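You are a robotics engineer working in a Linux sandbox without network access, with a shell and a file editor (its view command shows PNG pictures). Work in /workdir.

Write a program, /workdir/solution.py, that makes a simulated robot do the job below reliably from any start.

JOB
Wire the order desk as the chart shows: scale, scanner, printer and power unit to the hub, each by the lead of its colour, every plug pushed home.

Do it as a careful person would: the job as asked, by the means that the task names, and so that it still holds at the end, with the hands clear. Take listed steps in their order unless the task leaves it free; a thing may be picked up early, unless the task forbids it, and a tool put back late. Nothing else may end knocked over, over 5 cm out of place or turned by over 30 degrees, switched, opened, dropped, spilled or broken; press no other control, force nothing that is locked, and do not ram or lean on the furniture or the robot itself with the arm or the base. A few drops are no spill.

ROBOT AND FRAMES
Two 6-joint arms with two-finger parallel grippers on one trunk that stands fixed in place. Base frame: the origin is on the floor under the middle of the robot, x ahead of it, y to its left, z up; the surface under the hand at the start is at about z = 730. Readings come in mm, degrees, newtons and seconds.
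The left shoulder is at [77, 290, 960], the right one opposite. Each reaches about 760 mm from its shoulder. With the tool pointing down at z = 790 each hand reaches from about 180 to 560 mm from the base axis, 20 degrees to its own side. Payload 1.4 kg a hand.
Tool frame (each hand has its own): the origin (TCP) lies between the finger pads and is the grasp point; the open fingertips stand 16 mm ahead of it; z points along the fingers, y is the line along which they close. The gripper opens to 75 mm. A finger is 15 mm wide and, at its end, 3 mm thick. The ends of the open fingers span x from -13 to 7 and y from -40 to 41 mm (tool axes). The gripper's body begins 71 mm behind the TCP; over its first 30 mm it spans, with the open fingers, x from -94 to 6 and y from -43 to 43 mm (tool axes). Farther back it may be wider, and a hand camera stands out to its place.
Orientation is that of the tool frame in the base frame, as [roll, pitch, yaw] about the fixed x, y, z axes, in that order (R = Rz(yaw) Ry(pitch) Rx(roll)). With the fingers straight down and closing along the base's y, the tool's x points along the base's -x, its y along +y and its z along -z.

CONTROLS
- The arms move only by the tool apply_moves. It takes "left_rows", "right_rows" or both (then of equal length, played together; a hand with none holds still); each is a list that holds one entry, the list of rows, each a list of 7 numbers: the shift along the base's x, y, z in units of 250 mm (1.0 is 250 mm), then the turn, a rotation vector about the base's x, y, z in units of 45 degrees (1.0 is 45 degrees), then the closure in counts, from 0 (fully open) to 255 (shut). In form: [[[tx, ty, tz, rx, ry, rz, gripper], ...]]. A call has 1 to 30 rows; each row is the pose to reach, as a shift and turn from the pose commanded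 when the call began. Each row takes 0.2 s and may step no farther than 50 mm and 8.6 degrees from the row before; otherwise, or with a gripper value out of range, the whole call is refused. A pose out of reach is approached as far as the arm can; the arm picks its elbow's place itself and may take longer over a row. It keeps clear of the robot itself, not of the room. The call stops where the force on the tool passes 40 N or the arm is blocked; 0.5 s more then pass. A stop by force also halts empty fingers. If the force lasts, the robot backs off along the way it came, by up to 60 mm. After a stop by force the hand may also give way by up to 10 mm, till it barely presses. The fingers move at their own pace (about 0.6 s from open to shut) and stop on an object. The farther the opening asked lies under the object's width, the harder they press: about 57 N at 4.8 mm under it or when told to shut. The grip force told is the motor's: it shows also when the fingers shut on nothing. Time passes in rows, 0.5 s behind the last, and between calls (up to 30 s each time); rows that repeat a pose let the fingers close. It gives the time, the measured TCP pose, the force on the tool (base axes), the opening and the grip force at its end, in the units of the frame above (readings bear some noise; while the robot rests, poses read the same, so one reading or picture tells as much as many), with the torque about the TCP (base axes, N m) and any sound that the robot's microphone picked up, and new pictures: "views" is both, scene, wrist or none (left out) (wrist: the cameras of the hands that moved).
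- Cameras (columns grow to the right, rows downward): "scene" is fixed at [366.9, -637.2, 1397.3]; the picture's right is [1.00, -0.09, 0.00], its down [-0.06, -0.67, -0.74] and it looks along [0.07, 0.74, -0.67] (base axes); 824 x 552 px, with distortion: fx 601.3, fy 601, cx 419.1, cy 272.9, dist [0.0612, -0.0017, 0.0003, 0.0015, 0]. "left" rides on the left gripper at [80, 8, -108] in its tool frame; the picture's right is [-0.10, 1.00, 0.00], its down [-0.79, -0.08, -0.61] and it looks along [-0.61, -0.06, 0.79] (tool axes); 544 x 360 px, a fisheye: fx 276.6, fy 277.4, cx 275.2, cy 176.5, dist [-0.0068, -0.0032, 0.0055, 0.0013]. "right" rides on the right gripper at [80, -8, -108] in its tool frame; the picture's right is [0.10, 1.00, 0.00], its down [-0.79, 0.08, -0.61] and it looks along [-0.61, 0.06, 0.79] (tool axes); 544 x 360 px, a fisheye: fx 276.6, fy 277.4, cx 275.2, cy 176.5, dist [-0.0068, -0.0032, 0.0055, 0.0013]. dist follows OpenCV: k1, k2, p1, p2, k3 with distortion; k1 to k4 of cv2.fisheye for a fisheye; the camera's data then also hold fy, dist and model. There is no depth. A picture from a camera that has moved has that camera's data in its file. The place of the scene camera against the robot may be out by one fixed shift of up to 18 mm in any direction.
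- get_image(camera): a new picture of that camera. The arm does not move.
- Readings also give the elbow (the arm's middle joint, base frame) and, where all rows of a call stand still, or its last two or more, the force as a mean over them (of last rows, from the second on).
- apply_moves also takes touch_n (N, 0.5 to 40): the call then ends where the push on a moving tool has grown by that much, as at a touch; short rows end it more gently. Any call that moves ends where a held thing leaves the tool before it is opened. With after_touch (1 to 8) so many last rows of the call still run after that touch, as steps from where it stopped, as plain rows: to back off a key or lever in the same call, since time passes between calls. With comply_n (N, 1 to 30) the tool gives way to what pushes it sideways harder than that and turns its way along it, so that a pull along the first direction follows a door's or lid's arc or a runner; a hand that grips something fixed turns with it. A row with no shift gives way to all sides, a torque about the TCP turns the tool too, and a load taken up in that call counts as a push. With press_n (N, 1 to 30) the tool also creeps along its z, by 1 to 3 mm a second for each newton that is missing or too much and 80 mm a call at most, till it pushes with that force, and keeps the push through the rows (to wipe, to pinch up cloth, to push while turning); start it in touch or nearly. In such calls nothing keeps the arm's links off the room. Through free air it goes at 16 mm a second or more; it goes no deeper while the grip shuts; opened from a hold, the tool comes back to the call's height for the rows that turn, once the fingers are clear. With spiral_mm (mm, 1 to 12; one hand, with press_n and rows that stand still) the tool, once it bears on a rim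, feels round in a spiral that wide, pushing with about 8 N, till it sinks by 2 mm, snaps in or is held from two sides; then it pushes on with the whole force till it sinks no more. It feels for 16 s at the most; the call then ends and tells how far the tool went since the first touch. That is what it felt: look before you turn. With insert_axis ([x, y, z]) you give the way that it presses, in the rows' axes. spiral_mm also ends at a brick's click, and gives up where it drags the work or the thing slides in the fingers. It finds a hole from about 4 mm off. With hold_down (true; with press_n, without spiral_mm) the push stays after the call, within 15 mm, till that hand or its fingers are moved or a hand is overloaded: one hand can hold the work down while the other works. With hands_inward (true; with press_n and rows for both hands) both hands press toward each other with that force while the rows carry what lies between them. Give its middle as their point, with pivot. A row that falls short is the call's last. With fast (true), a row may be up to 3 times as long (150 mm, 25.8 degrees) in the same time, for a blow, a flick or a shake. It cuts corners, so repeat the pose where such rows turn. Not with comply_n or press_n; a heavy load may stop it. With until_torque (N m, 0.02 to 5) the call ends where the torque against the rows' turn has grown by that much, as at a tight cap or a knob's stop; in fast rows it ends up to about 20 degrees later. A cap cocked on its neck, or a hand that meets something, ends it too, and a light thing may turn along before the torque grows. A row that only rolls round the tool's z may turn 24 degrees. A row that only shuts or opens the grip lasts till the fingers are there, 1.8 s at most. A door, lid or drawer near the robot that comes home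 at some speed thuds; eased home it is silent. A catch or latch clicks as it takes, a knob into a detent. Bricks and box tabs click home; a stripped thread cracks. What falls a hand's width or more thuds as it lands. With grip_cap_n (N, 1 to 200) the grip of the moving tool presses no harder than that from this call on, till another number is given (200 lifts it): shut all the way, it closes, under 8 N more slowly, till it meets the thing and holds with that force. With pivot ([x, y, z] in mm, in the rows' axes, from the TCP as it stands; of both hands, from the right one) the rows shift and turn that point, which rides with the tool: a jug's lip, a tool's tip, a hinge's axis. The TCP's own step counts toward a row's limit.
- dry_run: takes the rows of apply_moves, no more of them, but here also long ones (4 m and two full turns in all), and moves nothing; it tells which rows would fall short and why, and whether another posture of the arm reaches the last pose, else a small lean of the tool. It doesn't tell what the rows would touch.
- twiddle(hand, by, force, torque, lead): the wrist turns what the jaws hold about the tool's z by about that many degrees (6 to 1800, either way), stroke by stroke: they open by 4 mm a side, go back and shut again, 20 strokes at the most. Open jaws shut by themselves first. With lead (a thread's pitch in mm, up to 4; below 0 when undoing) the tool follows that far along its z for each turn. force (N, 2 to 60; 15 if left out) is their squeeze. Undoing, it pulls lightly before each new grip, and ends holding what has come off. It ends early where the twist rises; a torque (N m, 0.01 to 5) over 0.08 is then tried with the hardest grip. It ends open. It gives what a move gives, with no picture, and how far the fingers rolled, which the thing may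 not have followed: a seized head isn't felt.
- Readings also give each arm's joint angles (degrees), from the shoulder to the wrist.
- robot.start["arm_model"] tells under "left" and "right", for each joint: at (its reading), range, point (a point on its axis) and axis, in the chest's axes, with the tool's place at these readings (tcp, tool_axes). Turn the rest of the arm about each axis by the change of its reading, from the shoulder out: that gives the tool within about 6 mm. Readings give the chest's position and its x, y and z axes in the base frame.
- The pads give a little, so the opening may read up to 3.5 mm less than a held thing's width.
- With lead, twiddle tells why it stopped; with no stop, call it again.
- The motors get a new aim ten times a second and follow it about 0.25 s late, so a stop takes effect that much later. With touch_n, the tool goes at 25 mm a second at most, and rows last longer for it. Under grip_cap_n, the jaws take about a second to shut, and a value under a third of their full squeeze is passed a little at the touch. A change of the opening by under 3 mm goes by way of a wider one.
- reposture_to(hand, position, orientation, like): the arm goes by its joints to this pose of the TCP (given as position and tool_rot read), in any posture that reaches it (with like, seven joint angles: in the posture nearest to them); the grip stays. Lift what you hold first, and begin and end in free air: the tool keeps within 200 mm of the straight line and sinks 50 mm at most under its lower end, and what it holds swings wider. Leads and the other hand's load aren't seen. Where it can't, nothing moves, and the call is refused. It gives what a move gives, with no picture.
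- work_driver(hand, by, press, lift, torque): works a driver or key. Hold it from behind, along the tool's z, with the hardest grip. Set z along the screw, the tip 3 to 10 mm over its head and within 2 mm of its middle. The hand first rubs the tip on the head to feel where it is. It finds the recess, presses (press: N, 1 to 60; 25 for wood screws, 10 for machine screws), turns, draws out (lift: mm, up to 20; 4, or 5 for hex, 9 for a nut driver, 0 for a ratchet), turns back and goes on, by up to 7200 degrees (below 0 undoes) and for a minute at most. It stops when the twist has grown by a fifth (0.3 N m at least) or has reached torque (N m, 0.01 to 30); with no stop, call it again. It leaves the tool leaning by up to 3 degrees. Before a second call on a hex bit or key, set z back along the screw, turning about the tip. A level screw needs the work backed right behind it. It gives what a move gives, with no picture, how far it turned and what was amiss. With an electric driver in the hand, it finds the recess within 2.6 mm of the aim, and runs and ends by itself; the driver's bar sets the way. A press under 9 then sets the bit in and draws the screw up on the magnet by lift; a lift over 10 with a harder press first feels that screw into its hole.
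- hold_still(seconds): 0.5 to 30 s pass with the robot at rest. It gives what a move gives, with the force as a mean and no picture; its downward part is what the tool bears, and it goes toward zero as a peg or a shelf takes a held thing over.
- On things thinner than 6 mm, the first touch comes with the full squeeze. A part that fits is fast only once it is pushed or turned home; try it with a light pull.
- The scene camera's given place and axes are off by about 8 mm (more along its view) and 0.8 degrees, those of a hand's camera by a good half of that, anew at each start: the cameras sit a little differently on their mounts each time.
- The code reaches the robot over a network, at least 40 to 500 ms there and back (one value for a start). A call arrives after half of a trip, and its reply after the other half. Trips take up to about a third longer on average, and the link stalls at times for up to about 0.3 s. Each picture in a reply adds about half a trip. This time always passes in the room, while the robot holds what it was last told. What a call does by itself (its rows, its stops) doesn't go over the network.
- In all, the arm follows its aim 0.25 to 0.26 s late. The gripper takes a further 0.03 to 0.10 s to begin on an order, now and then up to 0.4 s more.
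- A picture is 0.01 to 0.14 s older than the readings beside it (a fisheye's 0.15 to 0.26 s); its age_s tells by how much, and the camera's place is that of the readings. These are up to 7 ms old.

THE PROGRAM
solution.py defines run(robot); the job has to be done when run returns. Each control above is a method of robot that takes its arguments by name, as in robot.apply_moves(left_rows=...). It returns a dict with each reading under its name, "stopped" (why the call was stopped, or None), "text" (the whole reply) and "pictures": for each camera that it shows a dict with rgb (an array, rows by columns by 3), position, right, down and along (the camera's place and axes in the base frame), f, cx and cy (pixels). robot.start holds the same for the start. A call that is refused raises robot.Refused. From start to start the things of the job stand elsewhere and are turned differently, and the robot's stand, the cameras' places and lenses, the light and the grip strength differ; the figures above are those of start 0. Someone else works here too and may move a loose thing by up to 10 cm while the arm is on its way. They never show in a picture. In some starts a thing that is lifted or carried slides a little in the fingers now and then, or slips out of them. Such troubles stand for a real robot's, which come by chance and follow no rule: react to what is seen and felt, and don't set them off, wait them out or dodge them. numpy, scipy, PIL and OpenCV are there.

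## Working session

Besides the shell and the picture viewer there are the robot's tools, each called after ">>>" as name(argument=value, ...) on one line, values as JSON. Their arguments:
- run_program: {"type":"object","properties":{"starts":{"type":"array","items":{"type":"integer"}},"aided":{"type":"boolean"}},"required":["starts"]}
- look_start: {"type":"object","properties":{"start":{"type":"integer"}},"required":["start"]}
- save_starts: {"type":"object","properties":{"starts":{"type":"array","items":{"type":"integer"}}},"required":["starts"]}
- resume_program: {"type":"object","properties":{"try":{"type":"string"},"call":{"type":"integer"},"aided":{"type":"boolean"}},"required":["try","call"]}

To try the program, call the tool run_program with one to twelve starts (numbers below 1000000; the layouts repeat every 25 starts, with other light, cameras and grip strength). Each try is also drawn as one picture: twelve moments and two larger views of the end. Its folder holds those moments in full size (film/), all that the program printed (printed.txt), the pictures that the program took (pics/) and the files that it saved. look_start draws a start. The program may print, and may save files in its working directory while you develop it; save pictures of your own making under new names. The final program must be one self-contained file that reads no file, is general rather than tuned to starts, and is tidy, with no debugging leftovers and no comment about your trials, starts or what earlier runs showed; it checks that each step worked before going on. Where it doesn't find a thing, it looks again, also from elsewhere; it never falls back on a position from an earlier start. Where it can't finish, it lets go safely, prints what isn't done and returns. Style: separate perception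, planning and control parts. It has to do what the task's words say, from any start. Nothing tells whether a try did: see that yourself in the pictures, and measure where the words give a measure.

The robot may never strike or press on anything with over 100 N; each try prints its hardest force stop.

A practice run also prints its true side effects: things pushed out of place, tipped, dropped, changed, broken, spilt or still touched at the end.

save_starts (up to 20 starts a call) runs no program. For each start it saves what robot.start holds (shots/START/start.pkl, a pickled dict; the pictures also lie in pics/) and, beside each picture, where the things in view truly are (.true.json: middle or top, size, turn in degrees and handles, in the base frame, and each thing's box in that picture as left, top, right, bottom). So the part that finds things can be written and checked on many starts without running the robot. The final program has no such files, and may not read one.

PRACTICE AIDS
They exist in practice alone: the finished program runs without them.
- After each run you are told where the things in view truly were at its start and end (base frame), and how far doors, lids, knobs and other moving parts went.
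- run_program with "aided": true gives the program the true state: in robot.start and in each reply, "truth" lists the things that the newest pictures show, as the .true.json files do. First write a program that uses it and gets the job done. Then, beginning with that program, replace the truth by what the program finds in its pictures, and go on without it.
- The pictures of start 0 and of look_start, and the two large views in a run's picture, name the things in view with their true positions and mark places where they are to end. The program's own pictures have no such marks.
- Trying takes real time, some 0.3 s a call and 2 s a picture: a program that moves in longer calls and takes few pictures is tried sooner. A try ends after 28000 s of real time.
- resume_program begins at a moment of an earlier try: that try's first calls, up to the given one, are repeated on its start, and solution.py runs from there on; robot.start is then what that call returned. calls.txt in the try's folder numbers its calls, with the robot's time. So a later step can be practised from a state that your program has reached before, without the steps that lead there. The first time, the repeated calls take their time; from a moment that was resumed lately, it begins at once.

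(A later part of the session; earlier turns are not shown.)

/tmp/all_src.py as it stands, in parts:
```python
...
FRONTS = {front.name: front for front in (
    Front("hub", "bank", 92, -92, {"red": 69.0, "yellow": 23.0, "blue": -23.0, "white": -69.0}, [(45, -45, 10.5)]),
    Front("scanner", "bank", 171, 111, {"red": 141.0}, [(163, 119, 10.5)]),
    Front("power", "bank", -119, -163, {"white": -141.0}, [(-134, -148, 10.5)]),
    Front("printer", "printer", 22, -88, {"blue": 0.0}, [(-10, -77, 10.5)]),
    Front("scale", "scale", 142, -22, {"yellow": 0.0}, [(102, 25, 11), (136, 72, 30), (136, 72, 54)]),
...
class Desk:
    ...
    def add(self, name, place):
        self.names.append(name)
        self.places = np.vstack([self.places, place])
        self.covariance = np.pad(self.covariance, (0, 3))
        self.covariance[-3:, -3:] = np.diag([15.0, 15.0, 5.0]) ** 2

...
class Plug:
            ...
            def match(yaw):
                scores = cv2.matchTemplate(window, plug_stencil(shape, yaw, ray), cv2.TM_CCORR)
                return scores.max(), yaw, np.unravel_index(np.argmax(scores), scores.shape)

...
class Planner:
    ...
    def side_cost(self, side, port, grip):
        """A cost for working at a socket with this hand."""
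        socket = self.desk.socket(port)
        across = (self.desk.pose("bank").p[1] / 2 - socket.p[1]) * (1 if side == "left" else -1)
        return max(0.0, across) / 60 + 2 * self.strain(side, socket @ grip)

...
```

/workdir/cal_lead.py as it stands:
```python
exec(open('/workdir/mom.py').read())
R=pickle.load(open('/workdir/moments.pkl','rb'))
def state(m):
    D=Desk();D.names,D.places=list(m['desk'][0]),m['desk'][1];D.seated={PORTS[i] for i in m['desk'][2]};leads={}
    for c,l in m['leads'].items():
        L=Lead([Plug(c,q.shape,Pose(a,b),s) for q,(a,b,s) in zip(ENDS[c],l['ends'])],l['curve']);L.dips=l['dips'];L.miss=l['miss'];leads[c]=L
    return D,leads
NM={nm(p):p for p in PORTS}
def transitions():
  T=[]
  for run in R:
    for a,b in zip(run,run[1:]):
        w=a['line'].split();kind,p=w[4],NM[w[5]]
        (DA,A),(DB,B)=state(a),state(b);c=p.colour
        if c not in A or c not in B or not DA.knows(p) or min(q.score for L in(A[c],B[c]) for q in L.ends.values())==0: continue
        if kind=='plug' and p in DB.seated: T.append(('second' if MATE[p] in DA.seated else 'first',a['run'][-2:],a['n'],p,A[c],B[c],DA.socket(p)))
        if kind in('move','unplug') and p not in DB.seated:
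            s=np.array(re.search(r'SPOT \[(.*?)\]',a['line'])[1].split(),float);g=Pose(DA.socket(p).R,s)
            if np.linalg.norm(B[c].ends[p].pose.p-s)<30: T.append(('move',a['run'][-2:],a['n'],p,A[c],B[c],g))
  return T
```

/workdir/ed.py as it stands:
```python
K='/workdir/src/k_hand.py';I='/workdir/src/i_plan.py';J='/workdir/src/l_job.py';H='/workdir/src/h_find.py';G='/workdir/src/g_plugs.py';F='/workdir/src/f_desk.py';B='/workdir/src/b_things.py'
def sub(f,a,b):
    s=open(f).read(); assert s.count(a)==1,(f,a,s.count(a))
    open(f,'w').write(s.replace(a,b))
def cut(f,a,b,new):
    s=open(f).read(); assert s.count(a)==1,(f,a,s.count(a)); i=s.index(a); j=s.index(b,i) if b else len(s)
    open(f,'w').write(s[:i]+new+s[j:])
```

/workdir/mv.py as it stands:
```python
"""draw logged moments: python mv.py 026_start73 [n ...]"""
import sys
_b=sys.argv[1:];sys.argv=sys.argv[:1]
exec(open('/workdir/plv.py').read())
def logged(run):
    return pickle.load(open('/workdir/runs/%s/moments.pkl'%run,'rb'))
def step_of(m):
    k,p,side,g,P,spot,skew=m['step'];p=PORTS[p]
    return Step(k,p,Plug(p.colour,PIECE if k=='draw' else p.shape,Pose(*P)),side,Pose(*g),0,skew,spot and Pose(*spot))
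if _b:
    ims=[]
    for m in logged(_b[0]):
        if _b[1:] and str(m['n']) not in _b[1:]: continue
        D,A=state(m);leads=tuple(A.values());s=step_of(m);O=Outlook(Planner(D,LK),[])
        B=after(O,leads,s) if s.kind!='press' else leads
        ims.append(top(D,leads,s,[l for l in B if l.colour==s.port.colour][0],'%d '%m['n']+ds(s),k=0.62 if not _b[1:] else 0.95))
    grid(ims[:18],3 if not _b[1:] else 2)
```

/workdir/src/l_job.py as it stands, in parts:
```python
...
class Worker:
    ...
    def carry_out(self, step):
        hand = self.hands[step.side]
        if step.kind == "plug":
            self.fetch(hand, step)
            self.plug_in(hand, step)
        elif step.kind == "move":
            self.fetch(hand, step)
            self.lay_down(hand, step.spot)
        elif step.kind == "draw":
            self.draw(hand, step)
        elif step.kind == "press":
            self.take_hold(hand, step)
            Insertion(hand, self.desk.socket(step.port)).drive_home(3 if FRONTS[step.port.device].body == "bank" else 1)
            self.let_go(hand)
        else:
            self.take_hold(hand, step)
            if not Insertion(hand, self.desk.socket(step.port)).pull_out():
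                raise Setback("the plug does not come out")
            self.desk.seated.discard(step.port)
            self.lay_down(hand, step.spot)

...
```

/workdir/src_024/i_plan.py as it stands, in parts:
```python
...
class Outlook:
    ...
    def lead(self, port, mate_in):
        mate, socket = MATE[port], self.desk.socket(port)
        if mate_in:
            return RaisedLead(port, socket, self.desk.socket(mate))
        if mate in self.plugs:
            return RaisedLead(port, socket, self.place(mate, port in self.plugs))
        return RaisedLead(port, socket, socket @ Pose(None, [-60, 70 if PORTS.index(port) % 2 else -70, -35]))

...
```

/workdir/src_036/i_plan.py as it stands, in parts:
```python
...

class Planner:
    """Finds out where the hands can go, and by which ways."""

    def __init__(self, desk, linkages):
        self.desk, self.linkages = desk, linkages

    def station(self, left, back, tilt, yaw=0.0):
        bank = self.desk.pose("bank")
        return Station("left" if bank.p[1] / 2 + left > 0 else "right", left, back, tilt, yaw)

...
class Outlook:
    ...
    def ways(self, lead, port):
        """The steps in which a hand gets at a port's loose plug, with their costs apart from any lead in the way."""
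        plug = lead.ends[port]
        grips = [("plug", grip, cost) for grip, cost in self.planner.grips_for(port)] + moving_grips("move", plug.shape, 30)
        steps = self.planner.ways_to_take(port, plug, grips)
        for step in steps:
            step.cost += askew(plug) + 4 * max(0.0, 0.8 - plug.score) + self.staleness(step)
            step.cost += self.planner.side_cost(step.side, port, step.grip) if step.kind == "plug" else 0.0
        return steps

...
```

```bash
cd /workdir && cat /tmp/t10.py; cat dg.sh; cat build.py
```

```text
import sys
_c=sys.argv[1:];sys.argv=sys.argv[:1]
exec(open('/workdir/mv.py').read())
ims=[]
for a in _c:
    r,n=a.split('/');m=[m for m in logged(r) if m['n']==int(n)][0];D,A=state(m);leads=tuple(A.values());hist=[];P=Planner(D,LK)
    print(a,[(L.colour[0],c[0],int(run),round(ch,2)) for L in leads for c,run,ch in L.dips]);LOUD=True
    for k in range(12):
        O=Outlook(P,hist)
        if not O.work(leads): break
        t=time.time();s=O.next_step(leads);B=after(O,leads,s);print('   ',ds(s),'%.1f'%s.cost,'%.1fs'%(time.time()-t));LOUD=False
        if k<6: ims.append(top(D,leads,s,[l for l in B if l.colour==s.port.colour][0],'%s '%a[-6:]+ds(s),k=0.62))
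        hist.append(s);leads=B
grid(ims[:18],3)
#!/bin/bash
# digest: dg.sh NNN [start...]
r=$1; shift
for s in ${@:-'*'}; do for d in /workdir/runs/${r}_start$s; do echo "== $d"; grep -E "^(STEP|SETBACK|CONTRARY|END)|leant|pop'\]|force on" $d/log.txt | sed -E 's/ real=[0-9]+//; s/cost //; s/\[ *([-0-9]+)\. +([-0-9]+)\. +[0-9]+\.\]/(\1,\2)/g; s/^STEP //; s/ +/ /g; s/SETBACK/   =>/' | cut -c1-120; done; done
import glob,sys,re
src=''.join(open(f).read() for f in sorted(glob.glob('/workdir/src/*.py')))
if sys.argv[1]=='dev':
    shim=open('/workdir/shim.py').read()
    if len(sys.argv)>2:
        import pickle,os
        d=os.path.dirname(sys.argv[2]);c=pickle.load(open(sys.argv[2],'rb'))
        f=d+'/start.pkl' if os.path.exists(d+'/start.pkl') else 'shots/%s/start.pkl'%d.split('start')[-1]
        c['start']=pickle.load(open(f,'rb'))
        for p in c['start']['pictures'].values(): p.pop('rgb',None)
        shim=shim.replace('RESUME = None','RESUME = pickle.loads(%r)'%pickle.dumps(c))
    src+=shim
else:
    src=''.join(l for l in src.splitlines(True) if not re.match(r'\s*(note\w*\(|checkpoint\(|robot = Spy|job = resumed)',l))
compile(src,'solution.py','exec')
open('/workdir/solution.py','w').write(src);print(len(src.splitlines()),'lines')
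```

```bash
cd /workdir && sed -n 160,280p src/l_job.py
```

```text
            self.travel(hand, facing([max(point[0], 260 + 1.7 * station.tilt), *point[1:]], station.yaw, station.tilt))
        return hand.look(self.desk)

    def close_on(self, hand, plug, grip):
        """Shuts the fingers, which square the plug between them, and finds its place there."""
        hand.grip(0)
        hand.load = replace(plug, pose=hand.tool.inv @ plug.pose)
        if not hand.holds:
            raise Setback("the fingers do not hold the plug")
        view = hand.look(self.desk)
        tool = view.camera @ hand.mount.inv
        placed = tool.inv @ plug.pose
        squared = Pose(grip.R.T @ turn([0, turn_vector(grip.R @ placed.R)[1], 0]), placed.p * [1, 0, 1])
        pose, share = fit_plug(view, plug.colour, plug.shape, tool @ squared, (0.5, 1, 1, 1.2, 0.8, 0.7), (5, 3, 2), held=True)
        hand.load.pose = hand.taken = tool.inv @ pose
        note_taken(hand, grip, squared, share)

    def fetch(self, hand, step):
        """Takes a plug from the desk and lifts it."""
        plug, gap = step.plug, step.plug.shape.width + FINGER_ROOM
        hand.counts = counts_for(gap)
        self.travel(hand, self.planner.over(step.grasp(plug), gap))
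        for _ in range(3):
            plug = seen_again(hand.look(self.desk), self.desk, plug)
            note("  sight", plug and (round(float(plug.score), 2), plug.middle - step.plug.middle, ang(plug.pose)))
            if plug is None:
                raise Setback("the plug is not where it was seen")
            grasp = step.grasp(plug)
            if not self.planner.can_take(hand.side, grasp, plug.shape, margin=0.0):
                raise Setback("the plug is out of reach")
            over = self.planner.over(grasp, gap)
            off = hand.tool.step_to(over)
            if np.linalg.norm(off[:3]) < 9 and np.linalg.norm(off[3:]) < 16:
                break
            hand.move(over, pace=15, rest=1)
        up = (over.p - grasp.p) / (over.p - grasp.p)[2]
        stopped = hand.move(grasp.shifted(16 * up), pace=12) or hand.move(grasp.shifted(7 * up), pace=5)
        if not stopped:
            closer = refound(hand.look(self.desk), plug, 1.5)
            note("  closer", closer and (round(closer.score, 2), level(plug).into(level(closer).p)))
            plug = closer or plug
            grasp = step.grasp(plug)
            hand.move(grasp.shifted([0, 0, -0.6]), pace=2, free=False)
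            if 1.4 < hand.tool.p[2] - grasp.p[2] < 6:
                hand.shift(np.clip(grasp.p - hand.tool.p, -2.5, 2.5), pace=1.5, free=False)
        note("  down", level(plug, step.skew).into(hand.tool.p) - step.grip.p, "pitch %.1f" % pitch_of(plug.pose.R[:, 0]))
        if hand.tool.p[2] > grasp.p[2] + 6:
            hand.move(over, pace=12)
            raise Setback("the fingers do not get down to the plug")
        self.close_on(hand, replace(plug, pose=level(plug, step.skew)), step.grip)
        hand.shift(22 * up, pace=8)

    def take_hold(self, hand, step):
        """Grips a plug that is in its socket."""
        hand.counts = counts_for(step.port.shape.width + FINGER_ROOM)
        self.travel(hand, (step.plug.pose @ step.grip).shifted(self.RETREAT))
        view = hand.look(self.desk)
        plug = find_seated(view, self.desk, step.port)
        if plug is None:
            if filled(view, self.desk, step.port) is False:
                self.desk.seated.discard(step.port)
            raise Setback("the plug is not seen in its socket")
        grasp = plug.pose @ step.grip
        hand.move(grasp.shifted(0.4 * self.RETREAT), pace=8)
        hand.move(grasp, pace=4, rest=1)
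        if np.linalg.norm(hand.tool.p - grasp.p) > 6:
            hand.shift(self.RETREAT, pace=12)
            raise Setback("the fingers do not get to the plug")
        self.close_on(hand, plug, step.grip)

    def check_load(self, hand, port):
        """Looks whether the plug still sits in the fingers as it was taken, and renews its place there."""
        if not hand.holds:
            raise Setback("the plug has left the fingers")
        view = hand.look(self.desk)
        tool, load = view.camera @ hand.mount.inv, hand.load
        taken = tool @ hand.taken
        pose, share = fit_plug(view, load.colour, load.shape, taken, (0.5, 3, 0.7, 0.3, 0.4, 0.6), (3, 2), held=True)
        slid, slid_share = fit_plug(view, load.colour, load.shape, taken, (0.5, 1, 0.7, 4, 0.5, 4), (10, 6, 3, 2), held=True)
        rear = np.array([-load.shape.length, 0, 0])
        moved = np.linalg.norm(taken.into(pose.out(rear)) - rear)
        note_load(hand, taken, pose, share, slid, slid_share, moved)
        if slid_share > share + 0.15 or share < 0.45 or moved > 1.3:
            self.slips[port] += 1
            if slid_share > share:
                pose, load.pose = slid, tool.inv @ slid
            if self.slips[port] <= 2 or max(share, slid_share) < 0.35:
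                raise Setback("the plug has slid in the fingers")
        load.pose = tool.inv @ pose
        return view

    def let_go(self, hand):
        hand.grip(min(max(hand.gap, hand.load.shape.width) + FINGER_ROOM, 75))
        hand.load = hand.taken = None
        on_desk = hand.tool.p[2] < DESK_Z + 30
        hand.move(self.planner.over(hand.target, hand.gap) if on_desk else hand.target.shifted(self.RETREAT), pace=12, rest=1)

    def lay_down(self, hand, spot):
        tool = spot @ hand.load.pose.inv
        self.travel(hand, tool.shifted([0, 0, 20]), pace=25)
        hand.look(self.desk)
        hand.move(tool.shifted([0, 0, 7]), pace=6)
        hand.move(tool.shifted([0, 0, 1]), pace=2, free=False)
        self.let_go(hand)

    def face_socket(self, hand, port):
        """Brings the plug before its socket, and makes sure of the socket's place."""
        body = FRONTS[port.device].body
        for _ in range(3):
            goal = self.planner.before(port, hand.load.pose.inv)
            self.travel(hand, goal, pace=25)
            self.desk.loosen(body, 1.5, 0.7)
            view = self.check_load(hand, port)
            if view.located and body != "bank" and view.good.get(port.device, 0) < 4:
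                self.desk.forget(body)
            if not view.located or not self.desk.knows(port):
                break
            if np.linalg.norm(self.planner.before(port, hand.load.pose.inv).p - goal.p) < 30:
                return
        raise Setback("the socket is not seen")
```

```bash
cd /workdir && cat mv.py; cat /tmp/t9.py; ./dg.sh 036 128 157
```

```text
"""draw logged moments: python mv.py 026_start73 [n ...]"""
import sys
_b=sys.argv[1:];sys.argv=sys.argv[:1]
exec(open('/workdir/plv.py').read())
def logged(run):
    return pickle.load(open('/workdir/runs/%s/moments.pkl'%run,'rb'))
def step_of(m):
    k,p,side,g,P,spot,skew=m['step'];p=PORTS[p]
    return Step(k,p,Plug(p.colour,PIECE if k=='draw' else p.shape,Pose(*P)),side,Pose(*g),0,skew,spot and Pose(*spot))
if _b:
    ims=[]
    for m in logged(_b[0]):
        if _b[1:] and str(m['n']) not in _b[1:]: continue
        D,A=state(m);leads=tuple(A.values());s=step_of(m);O=Outlook(Planner(D,LK),[])
        B=after(O,leads,s) if s.kind!='press' else leads
        ims.append(top(D,leads,s,[l for l in B if l.colour==s.port.colour][0],'%d '%m['n']+ds(s),k=0.62 if not _b[1:] else 0.95))
    grid(ims[:18],3 if not _b[1:] else 2)
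__name__='x'
exec(open('/workdir/pl.py').read());LOUD=False
for run in R[int(sys.argv[1])::2]:
    m=run[0];D,A=state(m);print(m['run'][-2:],'L%d'%(int(m['run'].split('start')[1])%25),play(D,tuple(A.values())),flush=True)
== /workdir/runs/036_start128
shove
#23 t=44 plug r/hub left tilt 46 0.3 (506,243) yaw 30 
#50 t=96 plug r/sca left tilt 50 0.5 (463,312) yaw 39 
#81 t=154 plug w/pow right tilt 42 0.0 (475,-64) yaw -6 
#108 t=199 plug w/hub right tilt 42 0.0 (490,13) yaw -3 
#137 t=247 plug y/hub left tilt 50 SKEW -15 1.6 (538,311) yaw 26 
   => the plug sits badly in the fingers
#157 t=280 plug b/hub left tilt 42 0.0 (440,-96) yaw 4 
#190 t=340 plug b/pri right tilt 42 0.8 (435,-196) yaw -49 
#212 t=376 plug y/sca left tilt 42 0.0 (461,473) yaw 1 
#235 t=416 move y/hub left tilt 35 11.9 (488,269) yaw 33 SPOT (481,302) cr6.5
   => the fingers do not get down to the plug
#247 t=440 draw y/hub left tilt 5 14.4 (389,247) yaw -50 SPOT (395,284) sr8.8
#263 t=472 draw y/hub left tilt 5 10.4 (386,261) yaw -59 SPOT (392,297) sr0.6
#279 t=506 draw y/hub left tilt 5 14.4 (380,257) yaw -65 SPOT (384,293) 
#295 t=539 plug y/hub left tilt 42 8.2 (488,233) yaw -1 cr7.5 sr14.0
   => the plug does not go in
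#346 t=642 plug y/hub left tilt 42 1.9 (417,216) yaw -26 
END t=704 {'snap': 8, 'pop': 0} []
== /workdir/runs/036_start157
#17 t=22 move y/sca left tilt 5 5.8 (291,187) yaw 12 SPOT (367,185) 
#36 t=53 plug r/sca left tilt 50 0.0 (406,117) yaw 10 
#99 t=156 plug w/pow right tilt 42 0.0 (418,-91) yaw -6 
#129 t=197 plug w/hub right tilt 42 0.7 (424,-32) yaw 46 
#159 t=239 plug y/sca left tilt 42 0.7 (356,183) yaw 11 
#199 t=297 move y/hub left tilt 35 4.0 (333,17) yaw 14 SPOT (410,-29) 
#222 t=327 plug r/hub left tilt 46 0.0 (453,24) yaw -3 
#255 t=373 plug y/hub right tilt 42 0.0 (400,-29) yaw -10 
#279 t=402 plug b/pri right tilt 42 0.1 (427,-435) yaw 14 
#303 t=435 draw b/hub right tilt 5 6.0 (293,-182) yaw 79 SPOT (295,-217) 
#315 t=460 move b/hub left tilt 35 16.6 (422,-180) yaw -25 SPOT (390,-160) cw11.6
   => the fingers do not get down to the plug
#326 t=485 draw b/hub right tilt 5 10.6 (296,-179) yaw 83 SPOT (361,-232) 
#338 t=511 move b/hub right tilt 35 17.2 (456,-165) yaw -12 SPOT (410,-165) cw11.0
#356 t=537 plug b/hub right tilt 42 0.2 (396,-166) yaw -2 sw14.0
 #364 t=552 r 1 [388.7, -162.3, 746.8] F [1.3, 1.0, -1.0] gap 18.2 ['stopped in row 1 (right hand): the force on the too
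   => the fingers do not hold the plug
#368 t=556 plug b/hub left tilt 42 2.8 (397,-166) yaw -2 sw14.0
#410 t=619 press w/pow right tilt 42 0.0 (472,-193) yaw 0 
END t=656 {'snap': 8, 'pop': 0} []
```

```bash
cd /workdir && python /tmp/t10.py 036_start128/212 036_start157/279 2>&1 | cut -c1-230
```

```text
036_start128/212 [('w', 'b', 152, 0.0), ('w', 'b', 233, 0.0), ('b', 'w', 187, 1.0), ('b', 'w', 253, 1.0)]
  rest 0.4 [] plug:y/sca:l42=0.4(0.0) | plug:y/hub:l42=1.2(0.0)
    plug:y/sca:l42 0.0 0.4s
    plug:y/hub:l42 0.3 0.1s
036_start157/279 []
  rest 1.4 [] plug:b/pri:r42=1.4(0.1) | plug:b/hub:r42=2.1(1.0)
    plug:b/pri:r42 0.1 0.3s
    plug:b/hub:r42 1.3 0.1s
```

```bash
cd /workdir && cat > /tmp/st4.py <<'E'
import glob,re,collections
S=collections.defaultdict(list)
for d in sorted(glob.glob('/workdir/runs/0[23][0-9]_start*')):
    n=int(d.split('/')[-1][:3])
    if n<24: continue
    try: L=open(d+'/log.txt').read().splitlines()
    except: continue
    steps=[]
    for l in L:
        m=re.match(r'STEP #(\d+).*? (plug|move|draw|unplug|press) (\w)/(\w+)',l)
        if m: steps.append([m[2],m[3],m[4],False,int(m[1])])
        elif l.startswith('SETBACK') and steps: steps[-1][3]=True
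    seated=set()
    for i,(k,c,e,sb,nn) in enumerate(steps):
        if k=='plug' and not sb:
            if c in 'yb' and not any(x[0]==c for x in seated):
                inner={'y':'r','b':'w'}[c]
                nin=sum(x[0]==inner for x in seated)
                later=[s for s in steps[i+1:] if s[1]==c]
                extra=len(later)-1
                S[(c,e,nin)].append((extra,d.split('/')[-1]))
            seated.add((c,e))
        if k=='unplug' and not sb: seated.discard((c,e))
for k in sorted(S): print(k,len(S[k]),[(e,r[:3]+'/'+r[9:]) for e,r in S[k] if e>0])
E
python /tmp/st4.py
```

```text
('b', 'hub', 0) 7 [(5, '026/70'), (5, '029/89'), (1, '036/145')]
('b', 'hub', 1) 1 []
('b', 'hub', 2) 27 [(4, '024/46')]
('b', 'pri', 0) 5 [(10, '024/48'), (1, '029/95'), (1, '036/136')]
('b', 'pri', 1) 5 [(1, '029/85')]
('b', 'pri', 2) 15 [(2, '024/25'), (3, '024/49'), (1, '026/50'), (1, '026/57'), (3, '030/132'), (5, '036/157')]
('y', 'hub', 0) 1 [(1, '026/73')]
('y', 'hub', 1) 2 [(4, '024/48')]
('y', 'hub', 2) 34 [(1, '029/75'), (21, '029/79'), (1, '036/133'), (1, '036/136')]
('y', 'sca', 0) 7 [(1, '024/41'), (2, '024/49'), (1, '026/58')]
('y', 'sca', 1) 6 [(1, '024/46'), (1, '026/67'), (1, '036/148'), (1, '036/157')]
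('y', 'sca', 2) 10 [(1, '026/62'), (3, '029/92'), (1, '030/127'), (1, '030/132'), (3, '030/137'), (1, '030/142'), (5, '036/128'), (1, '036/162')]
```

```bash
cd /workdir && sed -e "s/c in 'yb'/c in 'rw'/; s/{'y':'r','b':'w'}/{'r':'y','w':'b'}/" /tmp/st4.py > /tmp/st5.py && python /tmp/st5.py; cat /tmp/st3.py | head -40; cat pl.py
```

```text
('r', 'hub', 0) 31 [(2, '024/45'), (5, '024/48'), (2, '026/50'), (2, '026/70'), (9, '026/73'), (1, '036/133')]
('r', 'hub', 1) 3 [(2, '024/49'), (1, '029/99')]
('r', 'hub', 2) 3 [(1, '026/71')]
('r', 'sca', 0) 22 [(1, '026/67'), (1, '029/89'), (2, '029/92'), (1, '030/126'), (1, '030/142'), (1, '036/151')]
('r', 'sca', 1) 1 []
('w', 'hub', 0) 20 [(1, '024/44'), (35, '024/45'), (1, '026/73')]
('w', 'hub', 1) 4 [(2, '029/89')]
('w', 'hub', 2) 2 []
('w', 'pow', 0) 28 [(2, '024/49'), (2, '026/57'), (1, '029/99'), (1, '030/132'), (1, '036/157')]
('w', 'pow', 1) 7 [(7, '024/48'), (1, '026/70'), (4, '029/89')]
('w', 'pow', 2) 1 []
import sys
sys.argv=sys.argv[:1]
exec(open('/workdir/mv.py').read())
T=pickle.load(open('/tmp/trans.pkl','rb'))
def rows():
  out=[]
  for run,n,a,b in T:
    s=step_of(a);(DA,A),(DB,B)=state(a),state(b);c=s.port.colour
    q=s.port if s.kind=='draw' else MATE[s.port]
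    if q in DA.seated: continue
    P=[l for l in after(Outlook(Planner(DA,LK),[]),tuple(A.values()),s) if l.colour==c][0].ends[q]
    p0,p1=A[c].ends[q],B[c].ends[q]
    out.append((s.kind,nm(s.port),run[-7:],n,(P.middle-p0.middle)[:2],(p1.middle-p0.middle)[:2],wrap(yaw_of(p1.pose.R[:,0])-yaw_of(P.pose.R[:,0]))))
  return out
if 1:
  O=rows()
  for kind in('plug','move','unplug','draw'):
    r=[x for x in O if x[0]==kind];e=np.array([np.linalg.norm(x[4]-x[5]) for x in r]);mv=np.array([np.linalg.norm(x[4]) for x in r])
    for lo,hi in((0,5),(5,20),(20,50),(50,999)):
        k=(mv>=lo)&(mv<hi)
        if k.any(): print(kind,lo,hi,k.sum(),'err pct 50/80/95',np.percentile(e[k],[50,80,95]).round(0))
  for x in O:
    if np.linalg.norm(x[4]-x[5])>25 or x[0]=='draw': print(*x[:4],'pred',x[4].round(0),'true',x[5].round(0),'dyaw %.0f'%x[6])
"""plan offline on recorded moments: python pl.py 48/12 45/99 ..."""
exec(open('/workdir/cal_lead.py').read())
import sys,time
st=pickle.load(open('/workdir/shots/0/start.pkl','rb'));LK={s:Linkage(st,s) for s in('left','right')}
def tl(g): return 90 + pitch_of(g.R[:, 2]) if g.R[0, 2] > 0 else -90 - pitch_of(g.R[:, 2])
def ds(s): return '%s:%s:%s%.0f%s%s'%(s.kind,nm(s.port),s.side[0],tl(s.grip),' @%s'%s.plug.middle[:2].round(0) if s.kind=='draw' else '',' ->%s'%s.spot.p[:2].round(0) if s.spot is not None else '')
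LOUD=True
def note_options(unaided,troubled,options):
    global LAST
    best={}
    for c,s in sorted(options,key=lambda o:o[0]): best.setdefault((s.kind,s.port),(c,s))
    LAST=(unaided,troubled,list(best.values()))
    if LOUD: print('  rest %.1f'%unaided,[nm(p) for p in troubled],' | '.join('%s=%.1f(%.1f)'%(ds(s),c,s.cost) for c,s in list(best.values())[:7]))
def after(O,leads,s):
    L=[l for l in leads if l.colour==s.port.colour][0]
    if s.kind=='plug': O.desk.seated.add(s.port);A=with_plug_at(L,s.port,O.desk.socket(s.port))
    elif s.kind=='draw': A=with_piece_at(L,1+int(np.argmin(np.linalg.norm(((lambda c:(c[1:]+c[:-1])/2)(L.curve[::len(L.curve)//12])-s.plug.middle)[:,:2],axis=1))),s.plug,s.spot)
    else: O.desk.seated.discard(s.port);A=with_plug_at(L,s.port,s.spot)
    for p in A.ends.values(): p.doubt=0
    return with_lead(leads,A)
def play(D,leads,most=16):
    P=Planner(D,LK);hist=[];out=[];T=0
    for k in range(most):
        O=Outlook(P,hist)
        if not O.work(leads): break
        t=time.time();s=O.next_step(leads);T=max(T,time.time()-t)
        if s is None: out.append('STUCK');break
        out.append(('' if s.kind=='plug' else s.kind.upper()+':')+nm(s.port)+('(%.0f)'%s.cost if s.cost>3.5 else ''));hist.append(s);leads=after(O,leads,s)
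    return ' '.join(out)+'  [%.1fs]'%T
def moment(a):
    r,n=a.split('/');return [m for run in R for m in run if m['run'].endswith('start'+r) and m['n']==int(n)][-1]
if __name__=='__main__':
    for a in sys.argv[1:]:
        m=moment(a);D,A=state(m);print(a,m['line'][:90])
        t=time.time();Outlook(Planner(D,LK),[]).next_step(tuple(A.values()));print('  %.1f s'%(time.time()-t))
        LOUD=False;print('  PLAY',play(D,tuple(A.values())));LOUD=True
```

```bash
cd /workdir && cat src/b_things.py | sed -n 1,146p
```

```text
# ======================================================================================
# Models of the things
# ======================================================================================

DESK_Z = 730.0
SOCKET_HEIGHT = 40.0
STRIP_HEIGHT = 22.5
PRINT_GRAIN = 0.5
PRINT_TOP, PRINT_BOTTOM = 66.0, 4.0


class Front:
    """A device's front, in the frame of the body that it belongs to (y to the left, z up).

    Hub, scanner and power unit are screwed down in one line and make up one body, the bank.
    `rows` are the lines of print (first, last, height) besides the sockets' own words and strips.
    """

    def __init__(self, name, body, left, right, sockets, rows):
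        self.name, self.body, self.left, self.right, self.sockets = name, body, left, right, sockets
        self.pale = body != "bank"
        packed = np.frombuffer(zlib.decompress(base64.b64decode(PRINT[name])), np.uint8)
        levels = np.stack([packed >> shift & 3 for shift in (6, 4, 2, 0)], 1)
        self.ink = levels.reshape(-1, round((left - right) / PRINT_GRAIN)).astype(np.float32) / 3
        self.outline = np.array([(u, v) for u in np.linspace(left, right, 5) for v in (PRINT_BOTTOM, PRINT_TOP)])
        patches = []
        for middle in sockets.values():
            patches += [(middle + side, STRIP_HEIGHT, 7, 6.5) for side in (-14, 14)]
            patches += [(middle + side, 58.5, 7, 6.5) for side in (-13, -4.5, 4.5, 13)]
            patches += [(middle, SOCKET_HEIGHT, 10, 8)]
        for first, last, height in rows:
            patches += [(u, height, 7, 6.5) for u in np.linspace(first, last, int(abs(last - first) / 9) + 2)]
        self.patches = np.array(patches, float)


FRONTS = {front.name: front for front in (
    Front("hub", "bank", 92, -92, {"red": 69.0, "yellow": 23.0, "blue": -23.0, "white": -69.0}, [(45, -45, 10.5)]),
    Front("scanner", "bank", 171, 111, {"red": 141.0}, [(163, 119, 10.5)]),
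    Front("power", "bank", -119, -163, {"white": -141.0}, [(-134, -148, 10.5)]),
    Front("printer", "printer", 22, -88, {"blue": 0.0}, [(-10, -77, 10.5)]),
    Front("scale", "scale", 142, -22, {"yellow": 0.0}, [(102, 25, 11), (136, 72, 30), (136, 72, 54)]),
)}
BODIES = {"bank": FRONTS["hub"], "printer": FRONTS["printer"], "scale": FRONTS["scale"]}


def box(low, high):
    return np.array([(x, y, z) for x in (low[0], high[0]) for y in (low[1], high[1]) for z in (low[2], high[2])], float)


# The devices as boxes (lowest and highest corner) in the frame of their body.
BOXES = {
    "bank": [((0, -95, 0), (135, 95, 68)), ((0, 111, 0), (90, 171, 68)), ((0, -164, 0), (90, -118, 68)),
             ((-1, 112, 138), (68, 171, 188)), ((45, 128, 68), (80, 154, 150))],
    "printer": [((0, -157, 0), (150, 23, 85)), ((15, -157, 85), (150, 23, 128))],
    "scale": [((0, -28, 0), (190, 152, 75))],
}


class Shape:
    """A kind of plug. Its frame lies in the shoulder of its body; x points along the metal tip.

    `sunk` is how far the shoulder is past a socket's rim when the plug is home.
    """

    BOOT = 10.0

    def __init__(self, name, length, width, height, tip, sunk=0.0, round_body=False):
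        self.name, self.length, self.width, self.height = name, length, width, height
        self.tip, self.sunk = tip, sunk
        angles = np.radians(np.arange(0, 360, 15) + 7.5)
        circle = np.stack([np.cos(angles), np.sin(angles)], 1)
        bevel = 1.0
        corner = np.array([width, height]) / 2 - bevel
        rim = circle * (width / 2 - bevel) if round_body else np.sign(circle) * corner
        self.body = np.vstack([self._ring(x, rim + circle * bevel * grow) for x, grow in
                               ((0, 0.3), (-0.3, 0.75), (-bevel, 1), (bevel - length, 1), (0.3 - length, 0.75), (-length, 0.3))])
        self.boot = np.vstack([self._ring(-length, circle * 4.0), self._ring(-length - self.BOOT, circle * 3.0)])
        self.tail = np.vstack([self._ring(-length - self.BOOT - x, circle * 2.3) for x in (0, 8)])

    @staticmethod
    def _ring(x, points):
        return np.column_stack([np.full(len(points), float(x)), points])


USB_A = Shape("USB-A", 27.0, 16.2, 9.2, 10)
USB_C = Shape("USB-C", 26.7, 13.3, 8.3, 7, 0.6)
JACK = Shape("jack", 28.3, 11.55, 11.55, 14, 0.9, round_body=True)
BARREL = Shape("barrel", 28.5, 11.9, 11.9, 10, 1.2, round_body=True)
NETWORK = Shape("network", 27.0, 14.25, 11.1, 14, 0.3)

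# A piece of bare lead, as the fingers make room for it.
PIECE = Shape("piece", 20.0, 10.0, 4.6, 0)

# The chart: for each lead, its two sockets from left to right, with the plug that each takes.
WIRING = {
    "red": (("scanner", JACK), ("hub", USB_A)),
    "white": (("hub", BARREL), ("power", BARREL)),
    "yellow": (("scale", USB_C), ("hub", USB_A)),
    "blue": (("hub", NETWORK), ("printer", NETWORK)),
}


@dataclass(frozen=True)
class Port:
    device: str
    colour: str
    shape: Shape

    def __str__(self):
        return f"the {self.colour} lead's plug in the {self.device}"


PORTS = [Port(device, colour, shape) for colour, ends in WIRING.items() for device, shape in ends]
MATE = {port: other for port in PORTS for other in PORTS if other.colour == port.colour and other != port}
ENDS = {colour: [port for port in PORTS if port.colour == colour] for colour in WIRING}
SCALE_PORT = Port("scale", "yellow", USB_C)

# A lead's length between its boots, and its bends at rest: at both boots and at eleven even places between them.
LEAD_LENGTH = {"red": 266.0, "white": 266.0, "yellow": 360.0, "blue": 360.0}
SHORT_BENDS = np.radians([1, -10, 3, 19, 26, 33, 36, 33, 26, 19, 3, -10, 1])
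LONG_BENDS = np.radians([1, -7, 26, 29, 22, 14, 10, 14, 22, 29, 26, -7, 1])
REST_BENDS = {"red": SHORT_BENDS, "white": SHORT_BENDS, "yellow": LONG_BENDS, "blue": LONG_BENDS}
LEAD_RADIUS = 2.3

# A socket's mouth stands out of its front by so much, and a plug that is home rests against it.
RIM = 0.8

# A finger's corners in the tool frame, y counted outward from its pad.
FINGER = np.array([(6, 0, 16), (6, 2.4, 16), (-4.5, 0, 16), (-4.5, 2.4, 16), (6, 7.5, -10), (6, 0, -10),
                   (6, 24.5, -49), (6, 25.5, -68), (6, 0, -68), (-45, 0, -40), (-45, 20, -60), (-18, 0, -3)], float)
FINGER_PIECES = ((0, 1, 2, 3, 4, 5, 11), (4, 5, 6, 7, 8, 9, 10, 11))


@lru_cache(64)
def hand_points(gap):
    """Points on the edges of the fingers, of the gripper's plate and of the camera, in the tool frame."""
    half = gap / 2
    edges = [[(6, half + 25, -66), (6, half + 7, -10), (6, half + 2.4, 16), (-5, half + 2.4, 16), (-40, half + 14, -22),
              (-60, half + 22, -36), (-96, 36, -48), (-96, 0, -48)],
             [(-96, 0, -70), (-96, 42, -70), (3, 42, -70), (3, 42, -83), (-96, 42, -83), (-96, 0, -100)],
             [(75, 22, -100), (105, 22, -112), (90, 22, -138)], [(105, 22, -112), (105, 0, -112)]]
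    points = np.vstack([np.linspace(a, b, int(np.linalg.norm(np.subtract(a, b)) / 8) + 2)
                        for edge in edges for a, b in zip(edge, edge[1:])])
    return np.vstack([points, points * [1, -1, 1]])
```

```bash
cd /workdir && cat > /tmp/e1.py <<'E'
from ed import *
sub(I,'''class Planner:
''','''def dragging(lead, port):
    """A cost for plugging in the far end of an outer lead first, which drags its other plug in among those at the hub."""
    return 1.8 * (FRONTS[port.device].body != "bank" and len(lead.loose_ports) == 2)


class Planner:
''')
sub(I,'''            step.cost += self.planner.side_cost(step.side, port, step.grip) if step.kind == "plug" else 0.0
''','''            if step.kind == "plug":
                step.cost += self.planner.side_cost(step.side, port, step.grip) + dragging(lead, port)
''')
E
PYTHONPATH=/workdir python /tmp/e1.py && python build.py dev && python /tmp/t10.py 036_start128/212 036_start157/279 2>&1 | cut -c1-230
(python /tmp/t9.py 0 > /tmp/t9_0.txt 2>&1 &  python /tmp/t9.py 1 > /tmp/t9_1.txt 2>&1; wait); cat /tmp/t9_0.txt /tmp/t9_1.txt | cut -c1-170
```

```text
2705 lines
036_start128/212 [('w', 'b', 152, 0.0), ('w', 'b', 233, 0.0), ('b', 'w', 187, 1.0), ('b', 'w', 253, 1.0)]
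  rest 1.2 [] plug:y/hub:l42=1.2(0.0) | plug:y/sca:l42=2.2(1.8)
    plug:y/hub:l42 0.0 0.4s
    plug:y/sca:l42 1.1 0.1s
036_start157/279 []
  rest 2.1 [] plug:b/hub:r42=2.1(1.0) | plug:b/pri:r42=3.2(1.9)
    plug:b/hub:r42 1.0 0.3s
    plug:b/pri:r42 1.0 0.1s
26 L1 MOVE:b/hub(5) r/sca r/hub(5) w/pow w/hub y/hub y/sca b/hub b/pri  [38.0s]
28 L3 r/hub r/sca w/pow w/hub y/hub y/sca b/hub b/pri  [1.5s]
31 L6 MOVE:b/hub(5) w/hub w/pow r/hub y/hub y/sca r/sca b/hub b/pri  [22.7s]
33 L8 MOVE:y/hub(5) MOVE:b/hub(5) r/hub r/sca w/hub w/pow b/hub b/pri y/hub y/sca  [21.5s]
36 L11 r/hub r/sca b/pri b/hub w/hub w/pow y/hub y/sca  [1.0s]
38 L13 MOVE:y/hub(5) r/hub r/sca w/pow w/hub y/hub y/sca b/hub b/pri  [14.2s]
42 L17 MOVE:y/hub(5) MOVE:b/pri(4) w/pow b/pri w/hub b/hub r/sca r/hub y/hub y/sca  [28.8s]
25 L0 MOVE:b/hub(5) w/pow w/hub r/hub r/sca y/hub y/sca b/hub b/pri  [16.5s]
35 L10 r/sca w/hub r/hub y/hub y/sca b/hub b/pri w/pow  [1.0s]
41 L16 MOVE:y/hub(5) w/hub r/hub r/sca b/pri b/hub w/pow y/hub y/sca  [14.5s]
44 L19 w/hub r/sca r/hub y/hub y/sca b/hub b/pri w/pow  [1.1s]
46 L21 MOVE:y/hub(5) w/hub w/pow r/hub r/sca y/hub y/sca b/hub b/pri  [17.6s]
48 L23 MOVE:b/hub(5) MOVE:r/sca(8) r/hub w/hub w/pow y/hub y/sca r/sca b/hub b/pri  [35.0s]
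27 L2 r/sca r/hub w/hub y/hub y/sca b/pri b/hub w/pow  [1.6s]
30 L5 MOVE:y/hub(5) w/pow w/hub r/hub r/sca y/hub y/sca b/hub b/pri  [23.3s]
32 L7 MOVE:y/sca(5) r/sca w/pow w/hub y/hub r/hub y/sca b/hub b/pri  [7.0s]
34 L9 r/hub w/pow w/hub y/hub r/sca y/sca b/hub b/pri  [1.6s]
37 L12 MOVE:y/hub(5) r/sca r/hub b/hub w/hub w/pow b/pri y/hub y/sca  [22.0s]
40 L15 MOVE:w/pow(4) w/hub r/sca r/hub y/hub y/sca b/hub b/pri w/pow  [23.1s]
53 L3 r/hub r/sca w/pow w/hub y/hub y/sca b/hub b/pri  [1.2s]
29 L4 r/hub r/sca w/hub w/pow y/hub y/sca b/hub b/pri  [1.2s]
39 L14 MOVE:b/hub(5) w/pow w/hub r/sca r/hub y/hub y/sca b/hub b/pri  [17.1s]
43 L18 w/hub w/pow r/sca r/hub y/hub y/sca b/hub  [0.7s]
45 L20 MOVE:w/pow(7) MOVE:w/hub(5) r/hub r/sca y/hub y/sca b/hub w/pow w/hub b/pri  [16.9s]
47 L22 r/hub r/sca w/hub y/hub y/sca b/hub b/pri w/pow  [1.1s]
49 L24 w/pow w/hub r/hub r/sca b/hub b/pri y/hub y/sca  [1.0s]
```

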